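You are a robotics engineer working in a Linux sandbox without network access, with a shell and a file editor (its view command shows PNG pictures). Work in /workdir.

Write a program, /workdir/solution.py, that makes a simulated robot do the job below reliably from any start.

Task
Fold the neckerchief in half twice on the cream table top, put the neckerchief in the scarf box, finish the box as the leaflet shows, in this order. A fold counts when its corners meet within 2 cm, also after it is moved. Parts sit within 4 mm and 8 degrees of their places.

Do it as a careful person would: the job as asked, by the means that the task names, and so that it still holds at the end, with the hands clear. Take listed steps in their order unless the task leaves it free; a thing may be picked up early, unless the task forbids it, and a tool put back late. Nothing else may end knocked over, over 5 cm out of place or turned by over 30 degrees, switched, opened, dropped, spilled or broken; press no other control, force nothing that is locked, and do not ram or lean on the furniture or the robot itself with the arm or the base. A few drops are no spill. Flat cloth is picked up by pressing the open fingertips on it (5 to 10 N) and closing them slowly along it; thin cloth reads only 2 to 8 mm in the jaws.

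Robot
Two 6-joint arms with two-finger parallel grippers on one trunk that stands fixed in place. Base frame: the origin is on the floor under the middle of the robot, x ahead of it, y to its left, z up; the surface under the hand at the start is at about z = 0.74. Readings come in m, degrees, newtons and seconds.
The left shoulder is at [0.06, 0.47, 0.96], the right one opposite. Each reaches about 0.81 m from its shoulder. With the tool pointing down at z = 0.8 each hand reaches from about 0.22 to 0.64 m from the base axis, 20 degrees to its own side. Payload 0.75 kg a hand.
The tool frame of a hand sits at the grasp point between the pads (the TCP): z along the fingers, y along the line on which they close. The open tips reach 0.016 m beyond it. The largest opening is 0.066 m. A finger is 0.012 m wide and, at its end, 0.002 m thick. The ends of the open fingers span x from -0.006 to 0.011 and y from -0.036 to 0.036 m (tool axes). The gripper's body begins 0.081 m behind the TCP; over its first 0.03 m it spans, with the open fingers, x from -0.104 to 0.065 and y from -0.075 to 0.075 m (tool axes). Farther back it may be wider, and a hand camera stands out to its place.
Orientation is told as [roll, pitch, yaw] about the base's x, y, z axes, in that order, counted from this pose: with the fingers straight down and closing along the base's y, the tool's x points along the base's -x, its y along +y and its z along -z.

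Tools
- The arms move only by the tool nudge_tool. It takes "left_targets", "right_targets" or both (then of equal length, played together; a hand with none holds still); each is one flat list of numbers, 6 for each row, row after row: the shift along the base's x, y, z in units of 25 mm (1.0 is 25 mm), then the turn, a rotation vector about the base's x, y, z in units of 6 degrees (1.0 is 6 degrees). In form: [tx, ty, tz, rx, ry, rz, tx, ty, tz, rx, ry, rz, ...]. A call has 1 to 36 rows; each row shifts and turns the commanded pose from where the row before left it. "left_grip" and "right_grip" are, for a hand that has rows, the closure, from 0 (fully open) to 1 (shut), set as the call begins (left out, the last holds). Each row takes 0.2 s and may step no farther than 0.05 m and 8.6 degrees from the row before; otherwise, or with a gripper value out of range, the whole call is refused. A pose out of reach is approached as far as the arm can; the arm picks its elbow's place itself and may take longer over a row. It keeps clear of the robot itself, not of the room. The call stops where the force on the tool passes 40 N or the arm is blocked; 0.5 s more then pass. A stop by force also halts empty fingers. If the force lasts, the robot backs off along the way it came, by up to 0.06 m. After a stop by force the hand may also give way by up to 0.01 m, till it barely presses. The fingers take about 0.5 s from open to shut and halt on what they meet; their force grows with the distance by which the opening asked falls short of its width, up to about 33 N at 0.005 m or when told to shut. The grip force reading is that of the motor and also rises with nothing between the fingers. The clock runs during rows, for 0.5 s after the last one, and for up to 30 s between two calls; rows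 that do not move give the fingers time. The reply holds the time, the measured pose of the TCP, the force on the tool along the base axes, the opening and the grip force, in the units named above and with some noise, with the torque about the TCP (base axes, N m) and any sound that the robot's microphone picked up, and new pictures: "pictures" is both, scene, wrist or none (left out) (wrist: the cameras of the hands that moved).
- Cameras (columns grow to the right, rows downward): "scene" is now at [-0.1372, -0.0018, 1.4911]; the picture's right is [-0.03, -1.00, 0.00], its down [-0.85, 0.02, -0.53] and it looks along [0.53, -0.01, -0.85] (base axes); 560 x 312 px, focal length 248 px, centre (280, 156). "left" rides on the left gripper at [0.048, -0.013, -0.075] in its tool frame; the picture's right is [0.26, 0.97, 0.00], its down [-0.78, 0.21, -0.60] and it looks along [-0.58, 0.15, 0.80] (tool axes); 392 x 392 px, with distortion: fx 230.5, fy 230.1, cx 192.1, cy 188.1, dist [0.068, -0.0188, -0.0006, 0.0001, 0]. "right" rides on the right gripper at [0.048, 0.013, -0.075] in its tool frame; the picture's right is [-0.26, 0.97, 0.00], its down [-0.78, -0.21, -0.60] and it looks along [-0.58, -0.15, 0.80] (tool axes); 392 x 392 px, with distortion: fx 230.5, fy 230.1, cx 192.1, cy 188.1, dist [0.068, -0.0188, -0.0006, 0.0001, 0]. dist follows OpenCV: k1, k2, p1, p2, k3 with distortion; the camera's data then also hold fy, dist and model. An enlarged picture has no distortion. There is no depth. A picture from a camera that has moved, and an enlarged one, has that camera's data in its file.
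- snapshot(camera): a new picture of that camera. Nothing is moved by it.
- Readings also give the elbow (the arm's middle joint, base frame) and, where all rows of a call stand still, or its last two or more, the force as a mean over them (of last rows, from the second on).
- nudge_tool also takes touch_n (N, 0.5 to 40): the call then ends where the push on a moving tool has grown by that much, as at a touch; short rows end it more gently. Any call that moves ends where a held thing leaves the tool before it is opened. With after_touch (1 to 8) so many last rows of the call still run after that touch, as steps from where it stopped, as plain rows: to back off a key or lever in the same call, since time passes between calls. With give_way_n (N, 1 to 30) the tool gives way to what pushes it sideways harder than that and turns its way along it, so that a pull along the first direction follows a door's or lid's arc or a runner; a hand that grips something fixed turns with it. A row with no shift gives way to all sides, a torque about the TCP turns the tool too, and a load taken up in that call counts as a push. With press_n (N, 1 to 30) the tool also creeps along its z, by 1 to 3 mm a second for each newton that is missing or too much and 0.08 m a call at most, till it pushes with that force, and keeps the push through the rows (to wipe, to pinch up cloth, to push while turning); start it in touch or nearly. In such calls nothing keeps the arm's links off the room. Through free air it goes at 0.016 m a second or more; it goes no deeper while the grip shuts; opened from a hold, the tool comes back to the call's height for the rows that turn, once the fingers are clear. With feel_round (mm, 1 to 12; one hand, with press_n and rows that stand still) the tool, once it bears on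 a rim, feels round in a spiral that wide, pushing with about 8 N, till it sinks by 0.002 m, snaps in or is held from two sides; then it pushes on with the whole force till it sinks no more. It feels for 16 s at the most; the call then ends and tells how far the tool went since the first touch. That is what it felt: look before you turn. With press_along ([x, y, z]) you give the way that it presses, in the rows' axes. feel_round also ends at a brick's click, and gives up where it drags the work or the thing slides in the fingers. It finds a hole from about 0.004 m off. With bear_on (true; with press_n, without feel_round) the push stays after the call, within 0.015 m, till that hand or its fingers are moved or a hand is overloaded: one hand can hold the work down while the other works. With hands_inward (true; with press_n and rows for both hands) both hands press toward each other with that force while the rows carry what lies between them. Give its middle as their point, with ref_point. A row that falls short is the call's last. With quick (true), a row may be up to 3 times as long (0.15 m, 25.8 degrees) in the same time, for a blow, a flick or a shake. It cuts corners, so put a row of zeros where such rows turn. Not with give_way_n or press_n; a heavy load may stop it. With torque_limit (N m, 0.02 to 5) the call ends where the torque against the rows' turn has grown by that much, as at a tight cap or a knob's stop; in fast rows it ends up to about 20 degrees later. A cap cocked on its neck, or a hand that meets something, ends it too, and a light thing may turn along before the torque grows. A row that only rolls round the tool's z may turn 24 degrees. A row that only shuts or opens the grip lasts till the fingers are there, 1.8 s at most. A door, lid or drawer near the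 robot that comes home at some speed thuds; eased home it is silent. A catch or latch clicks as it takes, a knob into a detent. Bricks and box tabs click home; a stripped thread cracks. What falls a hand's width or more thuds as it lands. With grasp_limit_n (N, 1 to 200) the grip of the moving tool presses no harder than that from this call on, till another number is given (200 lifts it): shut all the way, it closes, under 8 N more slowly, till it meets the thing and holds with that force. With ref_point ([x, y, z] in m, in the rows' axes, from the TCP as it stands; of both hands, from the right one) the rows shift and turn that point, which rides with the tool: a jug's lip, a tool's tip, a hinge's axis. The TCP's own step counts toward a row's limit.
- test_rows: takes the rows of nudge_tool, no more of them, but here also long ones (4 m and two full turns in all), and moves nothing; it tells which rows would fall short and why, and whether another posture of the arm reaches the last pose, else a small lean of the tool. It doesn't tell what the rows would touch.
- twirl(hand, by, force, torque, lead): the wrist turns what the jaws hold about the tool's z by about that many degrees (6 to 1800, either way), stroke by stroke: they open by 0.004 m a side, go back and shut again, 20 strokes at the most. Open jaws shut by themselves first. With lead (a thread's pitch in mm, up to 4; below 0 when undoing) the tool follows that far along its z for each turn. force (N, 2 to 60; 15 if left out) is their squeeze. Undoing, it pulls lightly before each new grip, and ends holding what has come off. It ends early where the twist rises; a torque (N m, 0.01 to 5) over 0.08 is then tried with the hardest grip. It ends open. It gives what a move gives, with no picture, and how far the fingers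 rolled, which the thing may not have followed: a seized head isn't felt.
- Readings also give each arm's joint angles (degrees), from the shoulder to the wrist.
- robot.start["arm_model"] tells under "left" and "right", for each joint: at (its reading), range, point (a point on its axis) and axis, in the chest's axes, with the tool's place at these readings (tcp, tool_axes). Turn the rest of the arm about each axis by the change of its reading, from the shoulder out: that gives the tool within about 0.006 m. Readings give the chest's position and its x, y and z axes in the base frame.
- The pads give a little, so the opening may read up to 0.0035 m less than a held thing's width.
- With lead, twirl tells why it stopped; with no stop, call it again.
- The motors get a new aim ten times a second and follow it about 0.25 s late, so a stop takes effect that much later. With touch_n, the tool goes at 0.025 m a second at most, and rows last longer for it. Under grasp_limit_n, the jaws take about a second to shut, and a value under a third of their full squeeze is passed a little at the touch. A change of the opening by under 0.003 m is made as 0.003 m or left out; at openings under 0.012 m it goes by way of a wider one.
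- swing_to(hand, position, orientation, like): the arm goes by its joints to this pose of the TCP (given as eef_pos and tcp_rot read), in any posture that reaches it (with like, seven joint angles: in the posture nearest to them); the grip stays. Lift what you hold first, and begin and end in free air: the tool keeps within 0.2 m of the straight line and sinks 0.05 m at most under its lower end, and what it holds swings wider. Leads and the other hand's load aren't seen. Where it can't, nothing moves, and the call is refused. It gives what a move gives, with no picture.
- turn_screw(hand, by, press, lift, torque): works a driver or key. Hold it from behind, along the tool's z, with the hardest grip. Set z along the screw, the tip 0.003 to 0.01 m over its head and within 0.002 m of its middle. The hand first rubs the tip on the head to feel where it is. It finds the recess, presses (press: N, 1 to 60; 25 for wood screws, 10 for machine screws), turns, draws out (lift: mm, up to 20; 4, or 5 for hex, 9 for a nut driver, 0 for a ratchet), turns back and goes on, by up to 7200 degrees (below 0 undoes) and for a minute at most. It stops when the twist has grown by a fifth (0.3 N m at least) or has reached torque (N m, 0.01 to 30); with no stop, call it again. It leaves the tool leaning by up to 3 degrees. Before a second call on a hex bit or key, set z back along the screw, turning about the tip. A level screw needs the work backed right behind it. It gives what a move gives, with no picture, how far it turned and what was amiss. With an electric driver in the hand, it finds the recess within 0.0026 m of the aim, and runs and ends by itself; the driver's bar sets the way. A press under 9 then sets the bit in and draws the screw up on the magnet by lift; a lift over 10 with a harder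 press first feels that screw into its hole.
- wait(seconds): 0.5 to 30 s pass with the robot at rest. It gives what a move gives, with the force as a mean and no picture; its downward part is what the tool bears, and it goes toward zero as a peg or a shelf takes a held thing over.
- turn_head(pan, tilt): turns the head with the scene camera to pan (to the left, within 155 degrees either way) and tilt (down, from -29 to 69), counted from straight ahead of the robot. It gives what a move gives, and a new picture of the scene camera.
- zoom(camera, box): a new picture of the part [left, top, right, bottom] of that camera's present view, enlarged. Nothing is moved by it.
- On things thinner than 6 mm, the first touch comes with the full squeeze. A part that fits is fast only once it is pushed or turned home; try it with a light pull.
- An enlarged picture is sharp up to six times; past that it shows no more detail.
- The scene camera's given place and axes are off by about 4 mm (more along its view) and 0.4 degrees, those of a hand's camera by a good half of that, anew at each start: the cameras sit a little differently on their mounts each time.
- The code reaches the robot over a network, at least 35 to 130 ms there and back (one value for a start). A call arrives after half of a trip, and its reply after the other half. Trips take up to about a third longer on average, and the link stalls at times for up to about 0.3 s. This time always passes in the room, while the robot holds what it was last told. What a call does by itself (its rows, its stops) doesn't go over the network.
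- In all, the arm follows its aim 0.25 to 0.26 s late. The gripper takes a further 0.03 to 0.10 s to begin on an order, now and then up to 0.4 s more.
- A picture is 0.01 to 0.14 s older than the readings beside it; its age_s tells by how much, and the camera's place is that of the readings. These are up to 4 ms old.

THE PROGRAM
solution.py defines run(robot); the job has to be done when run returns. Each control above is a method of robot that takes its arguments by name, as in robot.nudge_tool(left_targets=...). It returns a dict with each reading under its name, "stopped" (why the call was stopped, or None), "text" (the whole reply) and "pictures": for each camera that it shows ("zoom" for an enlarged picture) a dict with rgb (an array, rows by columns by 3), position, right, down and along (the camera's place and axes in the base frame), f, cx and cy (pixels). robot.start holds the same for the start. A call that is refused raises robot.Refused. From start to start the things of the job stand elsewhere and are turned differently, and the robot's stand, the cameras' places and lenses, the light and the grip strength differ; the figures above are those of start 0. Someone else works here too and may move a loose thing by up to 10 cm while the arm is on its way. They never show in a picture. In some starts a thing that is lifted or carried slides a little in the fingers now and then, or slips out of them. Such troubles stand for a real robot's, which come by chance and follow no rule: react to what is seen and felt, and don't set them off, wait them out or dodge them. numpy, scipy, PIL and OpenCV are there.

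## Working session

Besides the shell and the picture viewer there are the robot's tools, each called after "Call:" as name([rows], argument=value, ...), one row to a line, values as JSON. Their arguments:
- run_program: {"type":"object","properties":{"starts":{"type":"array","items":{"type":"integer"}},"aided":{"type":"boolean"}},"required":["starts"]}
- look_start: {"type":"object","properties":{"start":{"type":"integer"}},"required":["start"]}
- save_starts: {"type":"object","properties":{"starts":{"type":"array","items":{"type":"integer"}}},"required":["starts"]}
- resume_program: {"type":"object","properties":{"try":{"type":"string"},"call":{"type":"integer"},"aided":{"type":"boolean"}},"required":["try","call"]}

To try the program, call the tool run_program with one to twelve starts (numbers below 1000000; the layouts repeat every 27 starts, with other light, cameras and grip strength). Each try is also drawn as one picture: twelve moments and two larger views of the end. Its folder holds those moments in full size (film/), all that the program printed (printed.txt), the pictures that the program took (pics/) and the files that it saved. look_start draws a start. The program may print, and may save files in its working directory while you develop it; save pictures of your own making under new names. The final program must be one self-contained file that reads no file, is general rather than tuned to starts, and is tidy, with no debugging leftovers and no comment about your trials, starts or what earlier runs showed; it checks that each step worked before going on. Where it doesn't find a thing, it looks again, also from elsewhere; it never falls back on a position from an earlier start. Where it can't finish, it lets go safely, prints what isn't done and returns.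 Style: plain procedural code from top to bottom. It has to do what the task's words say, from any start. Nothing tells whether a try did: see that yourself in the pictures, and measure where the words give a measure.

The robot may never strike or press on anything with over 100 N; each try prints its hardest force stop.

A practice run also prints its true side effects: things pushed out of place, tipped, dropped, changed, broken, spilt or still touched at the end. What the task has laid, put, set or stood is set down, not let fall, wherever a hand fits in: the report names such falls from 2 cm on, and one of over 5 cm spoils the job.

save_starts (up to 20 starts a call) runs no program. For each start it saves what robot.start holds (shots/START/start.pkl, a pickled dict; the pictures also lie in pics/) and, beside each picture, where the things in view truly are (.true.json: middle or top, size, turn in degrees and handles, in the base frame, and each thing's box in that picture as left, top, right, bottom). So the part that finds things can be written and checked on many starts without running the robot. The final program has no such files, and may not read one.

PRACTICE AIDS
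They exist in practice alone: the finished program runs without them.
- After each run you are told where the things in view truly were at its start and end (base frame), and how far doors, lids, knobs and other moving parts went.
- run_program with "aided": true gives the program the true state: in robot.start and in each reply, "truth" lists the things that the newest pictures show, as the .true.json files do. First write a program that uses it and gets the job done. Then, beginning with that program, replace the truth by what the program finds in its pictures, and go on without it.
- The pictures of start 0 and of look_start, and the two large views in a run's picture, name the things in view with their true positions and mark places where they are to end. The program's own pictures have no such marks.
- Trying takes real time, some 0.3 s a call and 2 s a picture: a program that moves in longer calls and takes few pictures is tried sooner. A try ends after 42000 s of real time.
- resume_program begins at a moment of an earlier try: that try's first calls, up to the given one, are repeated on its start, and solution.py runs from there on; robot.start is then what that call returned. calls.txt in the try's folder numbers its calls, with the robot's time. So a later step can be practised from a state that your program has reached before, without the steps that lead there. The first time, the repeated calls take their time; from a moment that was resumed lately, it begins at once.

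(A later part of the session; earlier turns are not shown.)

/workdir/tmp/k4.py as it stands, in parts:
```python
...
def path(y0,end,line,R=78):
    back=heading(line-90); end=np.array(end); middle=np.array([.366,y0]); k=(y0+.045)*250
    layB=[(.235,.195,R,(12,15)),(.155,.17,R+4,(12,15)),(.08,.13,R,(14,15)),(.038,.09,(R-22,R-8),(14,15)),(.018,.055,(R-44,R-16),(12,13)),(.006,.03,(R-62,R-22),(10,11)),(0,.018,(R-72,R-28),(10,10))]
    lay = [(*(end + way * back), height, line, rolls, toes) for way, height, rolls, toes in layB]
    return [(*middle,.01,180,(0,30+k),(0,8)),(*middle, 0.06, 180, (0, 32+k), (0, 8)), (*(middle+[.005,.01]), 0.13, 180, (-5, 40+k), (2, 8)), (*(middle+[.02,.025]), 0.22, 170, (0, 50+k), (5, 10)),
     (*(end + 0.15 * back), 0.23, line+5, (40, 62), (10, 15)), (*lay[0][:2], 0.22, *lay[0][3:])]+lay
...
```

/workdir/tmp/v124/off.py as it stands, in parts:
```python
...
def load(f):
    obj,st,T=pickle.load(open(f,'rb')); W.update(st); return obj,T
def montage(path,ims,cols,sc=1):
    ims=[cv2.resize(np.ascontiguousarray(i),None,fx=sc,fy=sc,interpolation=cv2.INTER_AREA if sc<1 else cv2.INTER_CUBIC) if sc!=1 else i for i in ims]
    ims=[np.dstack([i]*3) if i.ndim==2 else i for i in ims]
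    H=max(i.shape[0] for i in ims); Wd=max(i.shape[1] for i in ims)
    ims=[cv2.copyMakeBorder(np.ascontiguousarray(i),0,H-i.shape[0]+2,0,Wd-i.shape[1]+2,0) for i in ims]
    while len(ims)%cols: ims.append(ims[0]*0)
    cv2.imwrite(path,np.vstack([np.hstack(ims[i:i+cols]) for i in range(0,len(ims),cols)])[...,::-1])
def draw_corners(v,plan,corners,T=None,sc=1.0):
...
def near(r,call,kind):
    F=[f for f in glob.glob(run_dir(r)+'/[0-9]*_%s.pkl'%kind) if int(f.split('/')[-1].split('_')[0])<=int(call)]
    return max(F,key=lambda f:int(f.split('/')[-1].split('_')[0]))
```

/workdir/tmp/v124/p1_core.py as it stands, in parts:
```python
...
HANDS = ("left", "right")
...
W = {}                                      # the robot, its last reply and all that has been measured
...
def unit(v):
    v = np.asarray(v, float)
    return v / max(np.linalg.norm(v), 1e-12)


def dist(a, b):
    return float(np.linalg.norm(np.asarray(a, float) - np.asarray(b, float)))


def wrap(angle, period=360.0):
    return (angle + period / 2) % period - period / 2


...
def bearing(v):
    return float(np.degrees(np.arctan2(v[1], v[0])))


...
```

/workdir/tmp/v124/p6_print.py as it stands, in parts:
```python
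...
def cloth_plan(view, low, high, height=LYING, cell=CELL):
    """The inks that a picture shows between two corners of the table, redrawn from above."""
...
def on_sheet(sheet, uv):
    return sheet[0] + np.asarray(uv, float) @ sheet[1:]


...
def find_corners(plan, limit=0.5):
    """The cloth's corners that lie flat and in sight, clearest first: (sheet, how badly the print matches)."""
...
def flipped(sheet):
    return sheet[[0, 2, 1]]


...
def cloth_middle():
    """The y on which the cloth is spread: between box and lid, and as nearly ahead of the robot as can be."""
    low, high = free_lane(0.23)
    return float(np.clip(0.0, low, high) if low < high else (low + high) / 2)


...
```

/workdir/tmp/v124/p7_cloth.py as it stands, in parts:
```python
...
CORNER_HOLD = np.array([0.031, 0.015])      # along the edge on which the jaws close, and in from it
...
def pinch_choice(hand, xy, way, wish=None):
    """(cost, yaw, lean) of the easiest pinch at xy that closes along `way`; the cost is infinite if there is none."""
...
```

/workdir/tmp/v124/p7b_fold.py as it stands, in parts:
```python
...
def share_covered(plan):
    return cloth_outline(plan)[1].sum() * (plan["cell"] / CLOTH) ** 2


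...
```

```bash
cd /workdir && sed -n '/^def nudge/,/^def look(/p' dev/p1_core.py; cat dev/p5_lid.py
```

```text
def nudge(rows, grips=None, **options):
    """One call of nudge_tool. rows: for each hand (n, 6) steps in metres and radians; grips: openings."""
    scale = np.array([1 / 0.025] * 3 + [np.degrees(1) / 6] * 3)
    for hand, steps in rows.items():
        options[hand + "_targets"] = (np.asarray(steps, float) * scale).ravel().tolist()
    for hand, width in (grips or {}).items():
        options[hand + "_grip"] = float(np.clip(1 - width / JAWS, 0, 1))
    W["reply"] = W["robot"].nudge_tool(**options)
    return W["reply"]


def still(hands, count=1, grips=None, **options):
    return nudge({hand: np.zeros((count, 6)) for hand in hands}, grips, **options)


def play(postures, rest=0, grips=None, **options):
    """Takes the arms through true joint angles, one set a row, and then rests for some rows."""
    rows = {}
    for hand, path in postures.items():
        poses = [chain(hand, q - W[hand]["offsets"])[0] for q in path]
        poses.insert(0, chain(hand, read_joints(hand))[0])
        poses[0][:3, 3] = read_pose(hand)[:3, 3]
        rows[hand] = [np.r_[B[:3, 3] - A[:3, 3], turn_of(B[:3, :3] @ A[:3, :3].T)] for A, B in zip(poses, poses[1:])]
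        rows[hand] += [np.zeros(6)] * rest
    count = len(next(iter(rows.values())))
    calls = -(-count // 36)
    for k, part in enumerate(np.array_split(np.arange(count), calls)):
        chosen = {key: value for key, value in options.items() if key != "pictures" or k == calls - 1}
        reply = nudge({hand: [steps[i] for i in part] for hand, steps in rows.items()}, grips, **chosen)
        if reply["stopped"]:
            break
    return reply


def posture(hand):
    return read_joints(hand) + W[hand]["offsets"]


def glide(paths, step=0.03, swivel=7.0, **options):
    """Moves each hand along straight lines through its list of poses; the hands keep time."""
    now = {hand: pose(hand) for hand in paths}
    postures = {hand: [posture(hand)] for hand in paths}
    for goals in zip(*paths.values()):
        gaps = [gap(now[hand], goal) for hand, goal in zip(paths, goals)]
        count = int(np.ceil(max(max(d / step, a / swivel, 0.01) for d, a in gaps)))
        for hand, goal in zip(paths, goals):
            for i in range(1, count + 1):
                q = solve_arm(hand, between(now[hand], goal, i / count), postures[hand][-1], margin=-3.0)
                if q is None:
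                    raise Trouble(f"the {hand} arm cannot follow its path")
                postures[hand].append(q)
            now[hand] = goal
    return play({hand: path[1:] for hand, path in postures.items()}, **options)


def swing(goals, step=0.04, **options):
    """Moves the hands by their joints to these poses, never lower on the way than at the lower end."""
    ends = {}
    for hand, goal in goals.items():
        ends[hand] = solve_arm(hand, goal, margin=0.0)
        if ends[hand] is None:
            raise Trouble(f"the {hand} arm cannot reach {np.round(goal[:3, 3], 2)}")
    t = np.linspace(0, 1, 25)[:, None]
    count = 1
    for hand, end in ends.items():
        poses = [chain(hand, q)[0] for q in posture(hand) * (1 - t) + end * t]
        pace = max(max(d / step, a / 7.5) for d, a in map(gap, poses, poses[1:]))
        count = max(count, int(np.ceil(pace * (12 if options.get("quick") else 24))))
    postures = {}
    for hand, end in ends.items():
        t = np.linspace(0, 1, count + 1)[1:, None]
        floor = min(pose(hand)[2, 3], goals[hand][2, 3])
        postures[hand] = []
        for q in posture(hand) * (1 - t) + end * t:
            T = W[hand]["base"] @ chain(hand, q)[0]
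            raised = solve_arm(hand, shifted(T, UP * (floor - T[2, 3])), q, -3.0) if T[2, 3] < floor else None
            postures[hand].append(q if raised is None else raised)
    return play(postures, **options)


def cross_wrist(hand, pitch):
    """Bends the wrist through its straight position to this angle, while the fingertips keep their place."""
    q = posture(hand)
    place = apply(chain(hand, q)[0], [0, 0, TIP]) + 0.01 * UP
    q[4] = np.radians(pitch)
    for _ in range(10):
        T, axes, points = chain(hand, q)
        tip = apply(T, [0, 0, TIP])
        q[:3] += np.linalg.solve(np.cross(axes[:3], tip - points[:3]).T, place - tip)
    q -= W[hand]["offsets"]
    T = chain(hand, q)[0]
    angles = Rotation.from_matrix(T[:3, :3] @ FINGERS_DOWN).as_euler("xyz", degrees=True)
    W["reply"] = W["robot"].swing_to(hand=hand, position=T[:3, 3].tolist(), orientation=angles.tolist(),
                                     like=np.insert(np.degrees(q), 2, 0).tolist())


def uncross_wrists(hands):
    for hand in hands:
        if posture(hand)[4] < 0:
            cross_wrist(hand, 25)


def settle(goals, within=0.002, tries=3, **options):
    """Corrects what sag and friction have left between the hands and their goals."""
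    for _ in range(tries):
        off = [hand for hand in goals if gap(pose(hand), goals[hand])[0] > within]
        if not off:
            break
        glide({hand: [goals[hand]] for hand in off}, step=0.01, rest=1, **options)


def rest_pose(hand):
    return tool_pose(shoulder(hand) + [0.24, 0.2 * SIDE[hand], 0.06], 0)


def park(*hands, **options):
    """Takes the hands up and out to the sides, where they hide nothing from the head camera."""
    hands = [hand for hand in hands if gap(pose(hand), rest_pose(hand))[0] > 0.03]
    low = {hand: [shifted(pose(hand), UP * (W["table"] + 0.13 - tips(hand)[2]))]
           for hand in hands if tips(hand)[2] < W["table"] + 0.11}
    low = {hand: path for hand, path in low.items() if reaches(hand, pose(hand), *path, margin=-3.0)}
    if low:
        glide(low)
    uncross_wrists(hands)
    if hands:
        swing({hand: rest_pose(hand) for hand in hands}, quick=True, **options)


# ---------------------------------------------------------------- the cameras

def given_frame(picture):
    axes = np.stack([picture["right"], picture["down"], picture["along"]], 1)
    return frame(picture["position"], Rotation.from_matrix(axes).as_matrix())


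def view_of(picture, camera):
    """A picture together with the true place of its camera."""
    view = {"rgb": picture["rgb"], "camera": camera, "given": given_frame(picture), "dist": picture.get("dist"),
            "f": np.array([picture["f"], picture.get("fy", picture["f"])]),
            "centre": np.array([picture["cx"], picture["cy"]])}
    if camera != "scene":
        view["q"] = read_joints(camera)
        view["tool"] = pose(camera)
        view["opening"] = opening(camera)
    view["T"] = camera_frame(view, W[camera])
    return view


def camera_frame(view, errors):
    T = view["given"] @ errors["mount"]
    return T if view["camera"] == "scene" else correction(view["camera"], view["q"], errors) @ T


def distort(view, xy):
    if view["dist"] is None:
        return xy
    k1, k2, p1, p2, k3 = view["dist"]
    x, y = xy[..., 0], xy[..., 1]
    r = np.minimum(x * x + y * y, 2.5)
    gain = 1 + k1 * r + k2 * r ** 2 + k3 * r ** 3
    return np.stack([x * gain + 2 * p1 * x * y + p2 * (r + 2 * x * x),
                     y * gain + p1 * (r + 2 * y * y) + 2 * p2 * x * y], -1)


def project(view, points, T=None):
    """Pixel coordinates of points; the middle of the first pixel is (0.5, 0.5)."""
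    T = view["T"] if T is None else T
    local = (np.asarray(points, float) - T[:3, 3]) @ T[:3, :3]
    return distort(view, local[..., :2] / np.maximum(local[..., 2:], 1e-3)) * view["f"] + view["centre"]


def rays(view, pixels):
    seen = (np.asarray(pixels, float) - view["centre"]) / view["f"]
    xy = seen.copy()
    for _ in range(6):
        xy += seen - distort(view, xy)
    return np.concatenate([xy, np.ones_like(xy[..., :1])], -1) @ view["T"][:3, :3].T


def on_level(view, pixels, height):
    """Where the rays through these pixels pass at `height` over the table."""
    way, eye = rays(view, pixels), view["T"][:3, 3]
    return eye + way * ((W["table"] + height - eye[2]) / np.minimum(way[..., 2:], -1e-3))


def sample(image, pixels):
    return map_coordinates(image, [pixels[..., 1] - 0.5, pixels[..., 0] - 0.5], order=1, mode="nearest")


def in_picture(view, pixels, border=1):
    rows, columns = view["rgb"].shape[:2]
    return ((pixels > border) & (pixels < np.array([columns, rows]) - border)).all(-1)


def look():


# ---------------------------------------------------------------- the lid

RIBBON, KNOT = 0.025, 0.027                 # widths; the knot's is along the lid's long side
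LID_HOME = BOX_HIGH + 0.002 - LID_HIGH      # height of the lid's rim when it sits on the box


def lid_marks(eye):
    """Points on the edges of the lid's navy fields that show well from `eye`, and points just inside these."""
    length, width, _ = SHAPES["lid"][0]
    marks = [(x, RIBBON / 2, 0, 1) for x in np.arange(0.03, length - 0.01, 0.008)]
    marks += [(RIBBON / 2, y, 1, 0) for y in np.arange(0.08, width - 0.005, 0.006)]
    marks += [(x, width, 0, -1) for x in np.arange(0.025, length - 0.01, 0.012)]
    marks += [(length, y, -1, 0) for y in np.arange(0.025, width - 0.01, 0.012)]
    marks = np.vstack([np.array(marks) * [a, b, a, b] for a in (1, -1) for b in (1, -1)])
    outer = (abs(marks[:, :2]) == [length, width]).any(1)
    marks = marks[~outer | (((eye[:2] - marks[:, :2]) * marks[:, 2:]).sum(1) > 0)]
    top = np.full(len(marks), LID_HIGH)
    return np.c_[marks[:, :2], top], np.c_[marks[:, :2] + 0.001 * marks[:, 2:], top]


def fit_lid(view, T, spread, reaches_px):
    """The lid's frame, from a guess T and the spread of its errors (turns, shifts); None if it isn't there."""
    red, blue, _ = colour(view)
    rgb = view["rgb"] / W[view["camera"]]["tint"]
    points, inner = lid_marks(apply(np.linalg.inv(T), view["T"][:3, 3]))
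    x = np.zeros(6)
    for reach in reaches_px:
        pixels = project(view, apply(nudged(T, x), points))
        normal = project(view, apply(nudged(T, x), inner)) - pixels
        along = project(view, apply(nudged(T, x), points + np.cross(inner - points, UP))) - pixels
        along /= np.linalg.norm(along, axis=1, keepdims=True)
        normal -= along * (normal * along).sum(1, keepdims=True)
        normal /= np.linalg.norm(normal, axis=1, keepdims=True)
        steps = np.arange(-reach - 3, reach + 3.01, 0.5)
        lines = pixels[:, None] + normal[:, None] * steps[:, None]
        blueness, warmth, inside = sample(blue - red, lines), sample(rgb[..., 0] - 0.5 * rgb[..., 2], lines), in_picture(view, lines)
        fits = (blueness[:, 12:] > 0.35) & (blueness[:, :-12] < 0.15) & (warmth[:, :-12] > 0.15) & inside[:, 12:] & inside[:, :-12]
        fall = (warmth[:, 5:-7] - warmth[:, 7:-5]) * fits
        found = np.flatnonzero(fall.max(1) > 0.02)
        if len(found) < 25:
            return None
        best = fall[found] * (fall[found] > 0.6 * fall[found].max(1, keepdims=True))
        best *= abs(np.arange(fall.shape[1]) - fall[found].argmax(1)[:, None]) < 5
        seen = pixels[found] + normal[found] * (best @ steps[6:-6] / best.sum(1))[:, None]

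        def misses(x):
            return ((project(view, apply(nudged(T, x), points[found])) - seen) * normal[found]).sum(1)
        x = least_squares(lambda x: np.r_[misses(x), x / spread], x, loss="soft_l1", f_scale=reach / 6, x_scale=spread).x
    note("fit_lid", view["camera"], len(found), "%.2f" % np.median(abs(misses(x))), np.degrees(x[:3]), x[3:] * 1000)
    return nudged(T, x) if np.median(abs(misses(x))) < 0.7 else None


def over_box(xy):
    return clearance([above(xy, 0.0)], carton_blocks("box")) < 0.11


def locate_lid():
    """The lid's frame wherever it lies, on the table or on the box; None if it isn't seen."""
    place = find_carton("lid", look())
    if place is None:
        return None
    view = look_at(carton_corners("lid", place), 0.05)
    if not over_box(place):
        return fit_lid(view, flat_frame(place), [1e-4, 1e-4, 0.1, 0.01, 0.01, 1e-4], (15, 8, 4, 3))
    middle = on_level(view, project(view, above(place, LID_HIGH)), LID_HIGH + LID_HOME)
    return fit_lid(view, flat_frame([*middle[:2], place[2]], LID_HOME), [0.1, 0.1, 0.1, 0.02, 0.02, 0.015], (20, 10, 5, 3))


def lid_in_hand(hand, held, spread=(0.05, 0.005, 0.03, 0.004, 0.004, 0.001)):
    """The lid's frame in the tool's, as the hand's camera shows it; None if it isn't where it should be."""
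    view = hand_view(hand)
    dump("lid", (view, pose(hand) @ held))
    T = fit_lid(view, pose(hand) @ held, spread, (20, 10, 5, 3))
    return None if T is None else np.linalg.inv(pose(hand)) @ T


def knot_grips(hand, lid):
    """The tool's poses on the knot that the arm can take, best first."""
    poses = []
    for yaw in (90, -90):
        for lean in (0, 10, -10, 20, -20, 30, -30):
            T = lid @ tool_pose([0, 0, LID_HIGH + 0.005 + 0.00015 * abs(lean)], yaw, lean)
            if reaches(hand, T) and reaches(hand, shifted(T, UP * 0.07)):
                poses.append((abs(lean) / 10 + abs(solve_arm(hand, T)[5]), T))
                break
    return [T for _, T in sorted(poses, key=lambda choice: choice[0])]


def take_lid(hand, lid, T):
    """Grips the lid by its knot. Gives the lid's frame in the tool's, or None."""
    grip = np.linalg.inv(lid) @ T
    over_all(hand, shifted(T, UP * 0.06), grips={hand: 0.05}, rest=2, pictures="wrist")
    seen = lid_in_hand(hand, np.linalg.inv(pose(hand)) @ lid, (0.003, 0.003, 0.02, 0.004, 0.004, 0.002))
    if seen is None or gap(pose(hand) @ seen, lid)[0] > 0.01:
        return None
    T = pose(hand) @ seen @ grip
    glide({hand: [shifted(T, UP * 0.025)]}, step=0.015, rest=1)
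    settle({hand: shifted(T, UP * 0.025)})
    glide({hand: [T]}, step=0.008, rest=1)
    settle({hand: T}, 0.0015)
    still([hand], 5, {hand: 0}, grasp_limit_n=30)
    note("knot", opening(hand), W["reply"][hand + "_gripper_force"])
    if not holds(hand, KNOT):
        release(hand, 0.05 - min(opening(hand), 0.035))
        return None
    return np.linalg.inv(grip)


def carry_lid(hand, held, frames, step=0.02):
    """Takes the lid through these frames. Gives its frame in the tool's, seen anew, or None if it is gone."""
    glide({hand: [T @ np.linalg.inv(held) for T in frames]}, step=step, rest=2, pictures="wrist")
    if not holds(hand, KNOT):
        return None
    seen = lid_in_hand(hand, held)
    return held if seen is None else seen


def lid_to_middle(hand, held):
    """Lays the lid, lengthwise like the box, on the middle of the table, where both hands reach it."""
    lid = pose(hand) @ held
    start = np.r_[lid[:2, 3], bearing(lid[:, 0])]
    goal = np.array([0.355, max(0.0, W["box"][1] + 0.29), 0.0])
    yaw = outward(hand, start) + wrap(bearing(np.cross(pose(hand)[:3, 1], UP)) - outward(hand, start))
    goal[2] = start[2] + (wrap(-start[2], 180) if hand == "right" else -90 - yaw if yaw < 45 else 90 - yaw)
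    if hand == "right":
        frames = [flat_frame(place, max(lid[2, 3] - W["table"], BOX_HIGH) + 0.018) for place in (start, goal)]
    else:                                   # it turns where it is clear of the robot
        first, last = np.r_[0.41, start[1:]], np.array([0.41, (start[1] + goal[1]) / 2, goal[2]])
        frames = [flat_frame(place, 0.025) for place in (start, first, (first + last) / 2, last, goal)]
    held = carry_lid(hand, held, frames)
    if held is not None:
        set_down(hand, flat_frame(goal) @ np.linalg.inv(held))


def put_lid_on(held):
    hand = "right"
    lid = pose(hand) @ held
    start = np.r_[lid[:2, 3], bearing(lid[:, 0])]
    goal = np.r_[W["box"][:2], start[2] + wrap(W["box"][2] - start[2], 180)]
    held = carry_lid(hand, held, [flat_frame(start, BOX_HIGH + 0.022), flat_frame(goal, BOX_HIGH + 0.018)])
    if held is None:
        return
    if push_home(hand, held, goal, BOX_HIGH, LID_HOME):
        release(hand)
    else:
        lid_to_middle(hand, held)


def close_box():
    for attempt in range(10):
        survey()
        lid = locate_lid()
        if lid is None:
            continue
        place = lid[:2, 3]
        note("lid", lid[:3, 3], np.degrees(lid[2, :2]))
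        if over_box(place) and abs(lid[2, 3] - W["table"] - LID_HOME) < 0.007 and lid[2, 2] > np.cos(np.radians(1.6)):
            return
        hand = "right" if dist(place, shoulder("right")[:2]) < 0.62 and knot_grips("right", lid) else "left"
        if not knot_grips(hand, lid):
            raise Trouble("the lid cannot be reached")
        box = locate_carton("box")[0] if hand == "right" and not over_box(place) else None
        held = take_lid(hand, lid, knot_grips(hand, lid)[0])
        if held is not None and box is not None:
            W["box"] = box
            put_lid_on(held)
        elif held is not None:
            lid_to_middle(hand, held)
    raise Trouble("the lid is not on the box")
```

```bash
cd /workdir && python3 tmp/seq.py 124 | cut -c1-700
```

```text
67 @207 Hxxx.c148:38/z4,1 H+.b141:48/z1,4L1L7 F1:13,16[9 -3 15][8 1 12]L6L5 F2:16L7 @705 BOX:xL3 @745 BOX
74 @284 Hxxx.b312:38/z19,5 E+.b:44/z5,1 E^:41/z2,4 E+.c:49/z9,4L10L4 E^:28/z12,2 Hlll^165:x H+.c146:43/z2,13 E^:x Hx+.b153:49/z9,11L5L2
76 @176 Hrrr^158:x Hxxx.c238:x Hlll^278:28/z1,2 E+.b:49/z8,8L8L6 E^:x Hrrr^337:x
78 @137 H+.b120:49/z1,8L0L5 F1:15,19[6 -5 12][9 7 11]L5L6 F2:16L6 H410:x Hxxx.c495:x
79 @178 Hxxx.b253:49/z1,1L2L0 F1:9,13[7 -2 12][4 -4 14]L0L0 F2:21L-3 @705 BOX
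80 @262 H35:x H+.b241:49/z6,2L4L-1 F1:11,16[9 -1 13][6 -4 14]L4L4 F2:48L5 @762 BOX
81 @215 Hxxx.b250:x Hxxx.c161:x Hrrr^327:30/z2,1 E+.b:48/z2,8L5L4 F1:19,19[5 -2 12][4 0 3]L6L12 H+.b125:44/z6,1 E+.c:49/z1,6L4L4
82 @119 Hxxx.c331:40/z7,2 Exrr^:x E+.b:48/z1,6L1L9 F1:12,17[8 -3 14][7 2 10]L1L6 F2:375[9 -1 12][8 -1 8]L2L6 F2:359 Hxxx.c188:x Hxxx.b198:x Hxll^177:x
83 @224 H+.c130:49/z6,1L4L4 F1:10,19[7 1 15][8 -4 14]L9L6 F2:352 Hxxx.b146:42/z1,2 E^:x E+.b:47/z1,5L3L4 F1:6,20[3 0 2][3 -1 8]L5L14 Hlll^155:x E+.b:49/z7,4L6L3 F1:12,22[4 1 4][6 -3 10]L8L8 F2!:30!:30!:30!:30!:30!:30!:30!:30!:30!:30!:30!:30!:30!:30!:30!
84 @205 H+.b223:48/z1,1L0L0 F1:12,13[7 2 12][7 -1 47] H+.c121:44/z1,1 E+.b:41/z1,4L0L6 F1:15,46 H+.b326:48/z15,1L14L2 E^:x E:x E:x E+.b:49/z1,2L2L5 F1:18,25[6 -2 9][6 2 10]L8L10
85 @162 H+.b206:49/z1,17L0L13 E:48/z1,16L-1L12 H+.b322:49/z9,16L4L14 E:49/z9,16L4L13 E^:x E:x E+.c:44/z1,1L2L7 F1:11,14[9 1 14][7 -3 13]L8L4 F2!:26!:26!:26!:26!:26!:26!:26!:26!:26!:26!:26!:26!:26!:26!:26!
86 @175 H+.b235:49/z1,2L3L2 F1:12,14[11 2 6][6 -2 8]L6L4 F2:332 Hxxx.b250:27/z1,1 Hxx+.b321:44/z1,1 H+.b135:49/z4,1L11L10
```

```bash
cd /workdir && cat tmp/aw.py; sed -n 1,60p dev/off.py; cat tmp/seq.py
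```

```text
import sys; sys.path.insert(0,'/workdir/dev')
from off import *
ims=[]
for run in sys.argv[1:]:
 for d in sorted(glob.glob('/workdir/runs/%s_start*'%run)):
    r=run+'_'+d.split('start')[1]; a=None
    for l in open(d+'/log.txt'):
        p=l.split()
        if len(p)<4: continue
        if p[2]=='FLUNG' and p[3]!='MEET': a=p[1][1:]
        if p[2]=='STATE' and p[3]=='MEET' and a:
            for f in (near(r,a,'away'),near(r,p[1][1:],'state')):
                v,Tr=load(f); lo=(.15,cloth_middle()-.26); im=plan_of(v,lo,(.66,cloth_middle()+.26),.002,.003)[0][::-1,::-1].copy()
                for c in Tr['neckerchief']['own_corners']: q=(np.array(c[:2])-lo)/.003; cv2.circle(im,(int(im.shape[1]-1-q[1]),int(im.shape[0]-1-q[0])),3,(0,255,255),1)
                cv2.putText(im,'%s:%s'%(r[4:],a),(2,12),0,.42,(0,0,0),1); ims.append(im)
            a=None
montage('tmp/a.png',ims,8,1)
"""offline helper: from off import *"""
import glob,pickle,json,sys
for _p in sorted(glob.glob('/workdir/dev/p[1-7]*.py')): exec(compile(open(_p).read(),_p,'exec'))
np.set_printoptions(precision=3,suppress=True,linewidth=200)
def note(*a): print(*a)
def mark(*a): pass
def dump(*a): pass
def meet(*a): pass
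def loadpic(base):
    p=json.load(open(base+'.json')); p['rgb']=cv2.imread(base+'.png')[...,::-1].copy()
    for k in('position','right','down','along'): p[k]=np.array(p[k])
    return p
def start(s):
    d=pickle.load(open(f'/workdir/shots/{s}/start.pkl','rb'))
    W.update(reply=d,table=.74,scene={'mount':np.eye(4)}); load_arms(d)
    v=view_of(d['pictures']['scene'],'scene'); learn_tint(v); W['overview']=v
    T={t['name']:t for t in json.load(open(f'/workdir/shots/{s}/pics/000_scene.true.json'))['things'] if 'centre' in t}
    return v,T
def load(f):
    obj,st,T=pickle.load(open(f,'rb')); W.update(st); return obj,T
def montage(path,ims,cols,sc=1):
    ims=[cv2.resize(np.ascontiguousarray(i),None,fx=sc,fy=sc,interpolation=cv2.INTER_AREA if sc<1 else cv2.INTER_CUBIC) if sc!=1 else i for i in ims]
    ims=[np.dstack([i]*3) if i.ndim==2 else i for i in ims]
    H=max(i.shape[0] for i in ims); Wd=max(i.shape[1] for i in ims)
    ims=[cv2.copyMakeBorder(np.ascontiguousarray(i),0,H-i.shape[0]+2,0,Wd-i.shape[1]+2,0) for i in ims]
    while len(ims)%cols: ims.append(ims[0]*0)
    cv2.imwrite(path,np.vstack([np.hstack(ims[i:i+cols]) for i in range(0,len(ims),cols)])[...,::-1])
def draw_corners(v,plan,corners,T=None,sc=1.0):
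    lo=plan['low']; hi=lo+np.array(plan['ink'].shape)*plan['cell']; c=.0015/sc
    im=plan_of(v,lo,hi,.002,c)[0][::-1,::-1].copy()
    def px(p): q=(np.asarray(p)[:2]-lo)/c; return (int(im.shape[1]-1-q[1]),int(im.shape[0]-1-q[0]))
    for sh,m in corners:
        for k in (1,2): cv2.line(im,px(sh[0]),px(sh[0]+.07*sh[k]),(0,255,0) if m<.5 else (0,160,255),1)
        cv2.putText(im,'%.2f'%m,px(sh[0]),0,.45,(0,0,0),1)
    if T and 'neckerchief' in T:
        for p in T['neckerchief']['own_corners']: cv2.circle(im,px(p),3,(0,255,255),1)
    return im
def draw_nodes(v,plan,sheets,T=None,sc=1.0):
    im=draw_corners(v,plan,[],T,sc); lo=plan['low']; c=.0015/sc
    def px(p): q=(np.asarray(p)[:2]-lo)/c; return (int(im.shape[1]-1-q[1]),int(im.shape[0]-1-q[0]))
    for n,sh in sheets.items():
        p=on_sheet(sh,NODES[list(n)])
        for k in (1,2): cv2.line(im,px(p-.012*sh[k]),px(p+.012*sh[k]),(0,255,0),1)
    return im
def margins(grips,path,show=True):
    worst={}
    for h in HANDS:
        poses=[bar_poses(grips,*p)[h] for p in path]; q=solve_arm(h,poses[0],None,-30); out=[]
        for A,B in zip(poses,poses[1:]):
            Q=[]
            for t in np.linspace(0,1,7)[1:]:
                q=None if q is None else solve_arm(h,between(A,B,t),q,-60)
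                if q is not None: Q.append(np.degrees(q))
            if q is None: out.append((-99,'X')); continue
            Q=np.array(Q); c=clearance(gripper_points(B,0),np.array([PLATE]))
            m=[Q[:,2].min()-20,Q[:,4].min()-8,126-Q[:,4].max(),175-abs(Q[:,5]).max(),175-abs(Q[:,3]).max(),c*1000,70-Q[:,1].max()]
            out.append((round(min(m)),'espRfPh'[int(np.argmin(m))]))
        if show: print(h,' '.join('%d%s'%o for o in out))
        worst[h]=min(out)
    return worst
import sys,glob,re,numpy as np
N={'spread_from_heap':'H','spread_by_edge':'E','first_fold':'F1','second_fold':'F2','box_square':'BOX','fetch_cloth':'fetch','GOOD':'GOOD'}
def cs(l): return np.array([float(x) for x in l.split('[')[1].split(']')[0].split()])
for run in sys.argv[1:]:
 for d in sorted(glob.glob('/workdir/runs/%s_start*'%run),key=lambda d:int(d.split('start')[1])):
    out=[]; t0=None; res=''
    for l in open(d+'/log.txt'):
        p=l.split()
        if len(p)<3: continue
        p+=['']
        if p[2]=='STEP':
            out.append(('@%s '%p[0] if t0 is None or 'box' in p[3] else '')+N.get(p[3],p[3])); t0=float(p[0])
        if not out: continue
        if p[2]=='STATE' and p[3]!='MEET':
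            c=cs(l).reshape(4,3)*1000; o=float(p[-2]); out[-1]+='%d'%(float(p[0])-t0) if 'H' in out[-1] else ''
            if o>.8: k=np.argsort(-c[:,0])[:2]; k=k[np.argsort(c[k,1])]; out[-1]+=':%d/z%d,%d'%(nodes,*(c[k,2]-740))
            elif 'F' not in out[-1]: out[-1]+=':x'
        if p[2]=='NODES': nodes=int(p[4])
        if p[2]=='FAR': out[-1]+={'--':'+','T-':'l','-T':'r','TT':'t','x':'x'}[p[4]]
        if p[2]=='RELEASE': out[-1]+='.'+p[3]
        if p[2]=='AWAY': out[-1]+='^'
        if p[2]=='TUCKED': out[-1]+='T'
        if p[2]=='STATE' and p[3]=='MEET' and 'F2' in out[-1]: out[-1]+=':'+p[-2]
        if p[2]=='STATE' and p[3]=='MEET' and 'F1' in out[-1]: out[-1]+=':%s,%s'%tuple(re.findall(r'\((\d+),',l))
        if p[2]=='ONCE': out[-1]+='[%d %d %d%s]'%(*cs(l)[:3].round(),' S'*int(cs(l)[3]))
        if p[2]=='LOW': out[-1]+='L%d'%round(cs(l)[0])
        if p[2]=='TROUBLE': out[-1]+='!'
    print(d.split('start')[1],' '.join(out))
```

```bash
cd /workdir && cat > tmp/xs.py <<'E'
import sys; sys.path.insert(0,'/workdir/dev')
from off import *
import off
ims=[]
for run in sys.argv[1:]:
 for d in sorted(glob.glob('/workdir/runs/%s_start*'%run)):
    r=run+'_'+d.split('start')[1]; a=None; st=None
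    for l in open(d+'/log.txt'):
        p=l.split()
        if len(p)<4: continue
        if p[2]=='RELEASE': a='x'
        if p[2]=='AWAY': a='^'
        if p[2]=='STATE' and p[3]=='MEET': st=p[1][1:]
        if p[2]=='STEP':
            if a and p[3]=='spread_from_heap':
                v,Tr=load(near(r,st,'state')); lo=np.array((.15,cloth_middle()-.27)); hi=np.array((.69,cloth_middle()+.27))
                plan=cloth_plan(v,lo,hi); cs=find_corners(plan,.5)
                im=draw_corners(v,plan,cs,Tr,.6)
                cv2.putText(im,'%s:%s %s %.2f'%(r[4:],st,a,share_covered(plan)),(2,12),0,.42,(0,0,0),1); ims.append(im)
            a=None
montage('tmp/a.png',ims,6,1)
E
python3 tmp/xs.py 124
```

```text
(no output)
```

View /workdir/tmp/a.png

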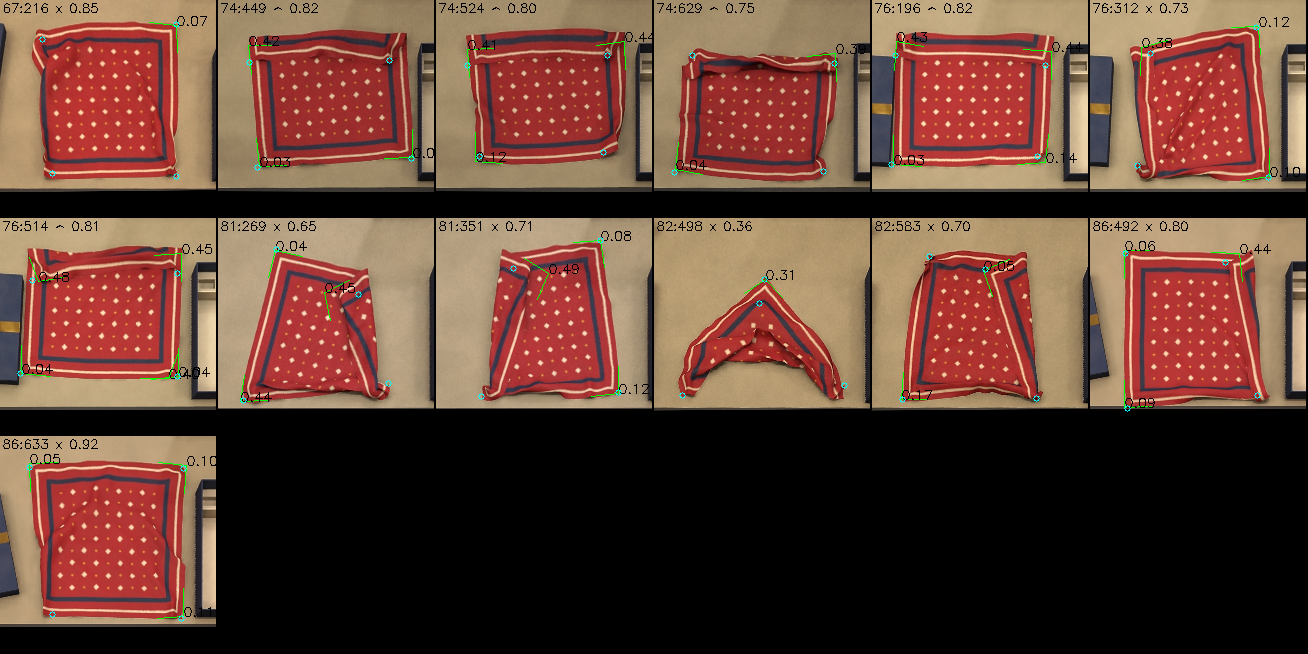

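```bash
cd /workdir && cat > tmp/xs2.py <<'E'
import sys; sys.path.insert(0,'/workdir/dev')
from off import *
for r,st in [('74',449),('76',196),('76',312),('76',514),('81',351),('86',492),('86',633)]:
    v,Tr=load(near('124_'+r,st,'state')); lo=np.array((.15,cloth_middle()-.27)); hi=np.array((.69,cloth_middle()+.27))
    plan=cloth_plan(v,lo,hi); corners=[s for s,_ in find_corners(plan,.4)]
    ways=[way for sheet in corners for way in (sheet, flipped(sheet))]
    print(r,st,'mid %.3f'%cloth_middle(),'box',W['box'],'lid',W['lid'])
    for left, right in ((left, right) for left in ways for right in ways if left is not right):
        way = unit(right[0] - left[0]+1e-9)
        if 0.3 < dist(left[0], right[0]) < 0.41 and left[2] @ right[2] > 0.5 and min(left[1] @ way, -right[1] @ way) > 0.8:
            print('   ',left[0,1]>right[0,1],[(on_sheet(s,CORNER_HOLD),np.round(pinch_choice(h,on_sheet(s,CORNER_HOLD),s[1],wrap(bearing(s[1])-90,180)),1)) for h,s in zip(HANDS,(left,right))])
E
python3 tmp/xs2.py; sed -n '/^def free_lane/,/^def /p;/^def cloth_middle/,/^def /p' dev/p3_see.py dev/p6_print.py
```

```text
74 449 mid 0.066 box [ 0.392 -0.289  0.083] lid [  0.416   0.56  -75.626]
    True [(array([0.288, 0.201]), array([0. , 0.7, 0. ])), (array([ 0.309, -0.122]), array([inf,  0.,  0.]))]
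    False [(array([ 0.309, -0.122]), array([inf,  0.,  0.])), (array([0.288, 0.201]), array([inf,  0.,  0.]))]
76 196 mid -0.054 box [ 0.39  -0.388  0.222] lid [ 0.409  0.321 87.068]
    True [(array([0.291, 0.13 ]), array([inf,  0.,  0.])), (array([ 0.294, -0.191]), array([0., 4., 0.]))]
    False [(array([ 0.294, -0.191]), array([inf,  0.,  0.])), (array([0.291, 0.13 ]), array([inf,  0.,  0.]))]
76 312 mid -0.054 box [ 0.39  -0.388  0.229] lid [ 0.409  0.321 87.068]
    False [(array([ 0.276, -0.22 ]), array([inf,  0.,  0.])), (array([ 0.59 , -0.195]), array([  0.4, -87.2,  -6. ]))]
    True [(array([ 0.59 , -0.195]), array([inf,  0.,  0.])), (array([ 0.276, -0.22 ]), array([  0., -90.,   0.]))]
76 514 mid -0.054 box [ 0.39  -0.388  0.229] lid [ 0.409  0.321 87.068]
    False [(array([ 0.304, -0.202]), array([inf,  0.,  0.])), (array([0.312, 0.128]), array([inf,  0.,  0.]))]
    True [(array([0.312, 0.128]), array([inf,  0.,  0.])), (array([ 0.304, -0.202]), array([0. , 5.7, 0. ]))]
81 351 mid 0.000 box [ 0.387 -0.385  0.149] lid [ 0.409  0.462 -4.889]
    True [(array([ 0.601, -0.134]), array([inf,  0.,  0.])), (array([ 0.277, -0.174]), array([ 0. , 89.9,  0. ]))]
    False [(array([ 0.277, -0.174]), array([  2. ,  89.9, -30. ])), (array([ 0.601, -0.134]), array([inf,  0.,  0.]))]
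86 492 mid -0.092 box [ 0.392 -0.436 -0.028] lid [  0.391   0.308 -79.057]
    False [(array([0.576, 0.075]), array([inf,  0.,  0.])), (array([0.245, 0.076]), array([inf,  0.,  0.]))]
    True [(array([0.245, 0.076]), array([inf,  0.,  0.])), (array([0.576, 0.075]), array([inf,  0.,  0.]))]
86 633 mid -0.092 box [ 0.392 -0.436 -0.006] lid [  0.391   0.308 -79.057]
    True [(array([0.605, 0.071]), array([inf,  0.,  0.])), (array([ 0.603, -0.259]), array([ 0. , -4.6,  0. ]))]
    False [(array([ 0.603, -0.259]), array([inf,  0.,  0.])), (array([0.605, 0.071]), array([inf,  0.,  0.]))]
    False [(array([ 0.585, -0.273]), array([inf,  0.,  0.])), (array([ 0.267, -0.269]), array([ 0. , 89.6,  0. ]))]
    True [(array([ 0.267, -0.269]), array([inf,  0.,  0.])), (array([ 0.585, -0.273]), array([ 0. , 84.9,  0. ]))]
def cloth_middle():
    """The y on which the cloth is spread: between box and lid, and as nearly ahead of the robot as can be."""
    low, high = free_lane(0.23)
    return float(np.clip(0.0, low, high) if low < high else (low + high) / 2)


def see_cloth():
```

```bash
cd /workdir && for s in 84 85; do awk '/STEP spread_by_edge/{f=1} /STATE MEET/{f=0} f' runs/124_start$s/log.txt | grep -E "STEP|close look|pinched|lifted|taut|AWAY|FAR|!!" | cut -c1-120; done
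```

```text
620 #348 STEP spread_by_edge
628 #349 close look left [-1.184 -0.292] 0.06
628 #349 close look right [-0.839  0.888] 0.03
644 #357 pinched [('left', 0.002), ('right', 0.0055)]
645 #358 lifted [0.002, 0.0022]
659 #367 taut [236.84  248.735 261.498 273.721 285.641 293.729 297.847 294.168]
667 #371 FAR 24 --
1102 #584 STEP spread_by_edge
1106 #585 close look left [-0.46  -0.741] 0.02
1106 #585 close look right [ 0.093 -0.037] 0.01
1118 #592 pinched [('left', 0.004), ('right', 0.0022)]
1120 #593 lifted [0.0037, 0.0024]
1130 #601 taut [256.565 269.369 280.402 292.396 300.452 303.041 300.55 ]
1130 #601 AWAY 0
1146 #615 STEP spread_by_edge
1154 #616 close look left [-0.841 -0.505] 0.01
1154 #616 close look right [-0.47  -0.078] 0.00
1169 #624 pinched [('left', 0.0048), ('right', 0.0103)]
1169 #625 !! nudge_tool stopped in row 3 (right hand): the held thing left the tool; the commanded pose is now the measu
1171 #625 lifted [0.0022, 0.0]
1177 #634 STEP spread_by_edge
1186 #635 close look left [-1.046 -0.669] 0.02
1186 #635 close look right [-0.552  0.241] 0.01
1200 #643 pinched [('left', 0.013), ('right', 0.0022)]
1201 #644 lifted [0.0128, 0.0022]
1208 #653 STEP spread_by_edge
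1216 #654 close look left [-0.713 -0.782] 0.01
1216 #654 close look right [-0.487  0.086] 0.01
1231 #662 pinched [('left', 0.0053), ('right', 0.0024)]
1233 #663 lifted [0.002, 0.0022]
1243 #671 taut [253.274 266.406 278.167 290.132 300.396 302.81  300.072]
1251 #675 FAR 26 --
390 #215 STEP spread_by_edge
394 #216 close look left [-2.193  1.014] 0.01
394 #216 close look right [-1.823  0.594] 0.02
409 #224 pinched [('left', 0.0026), ('right', 0.0081)]
410 #225 lifted [0.0026, 0.0085]
785 #404 STEP spread_by_edge
789 #405 close look left [-2.201  1.043] 0.01
789 #405 close look right [-1.787  0.578] 0.01
804 #413 pinched [('left', 0.0022), ('right', 0.0092)]
804 #414 !! nudge_tool stopped in row 3 (right hand): the held thing left the tool; the commanded pose is now the measur
806 #414 lifted [0.0022, 0.0]
835 #431 STEP spread_by_edge
839 #432 close look left [-2.578  1.094] 0.01
839 #432 close look right [-2.914  0.498] 0.06
853 #439 pinched [('left', 0.0048), ('right', 0.0041)]
854 #440 lifted [0.0052, 0.0044]
863 #446 taut [258.067 268.673 280.67  284.423 280.291]
863 #446 AWAY 0
877 #459 STEP spread_by_edge
883 #460 close look left [-3.234  0.409] 0.01
883 #460 close look right [-1.545  1.113] 0.04
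898 #468 pinched [('left', 0.0126), ('right', 0.0022)]
898 #469 !! nudge_tool stopped in row 3 (left hand): the held thing left the tool; the commanded pose is now the measure
899 #469 lifted [0.0, 0.0022]
906 #478 STEP spread_by_edge
912 #479 close look left [-3.17   0.412] 0.01
912 #479 close look right [-1.818  1.439] 0.03
927 #487 pinched [('left', 0.003), ('right', 0.0026)]
929 #488 lifted [0.0022, 0.0026]
937 #494 taut [254.882 264.944 277.294 283.095 276.407]
945 #498 FAR 24 --
```

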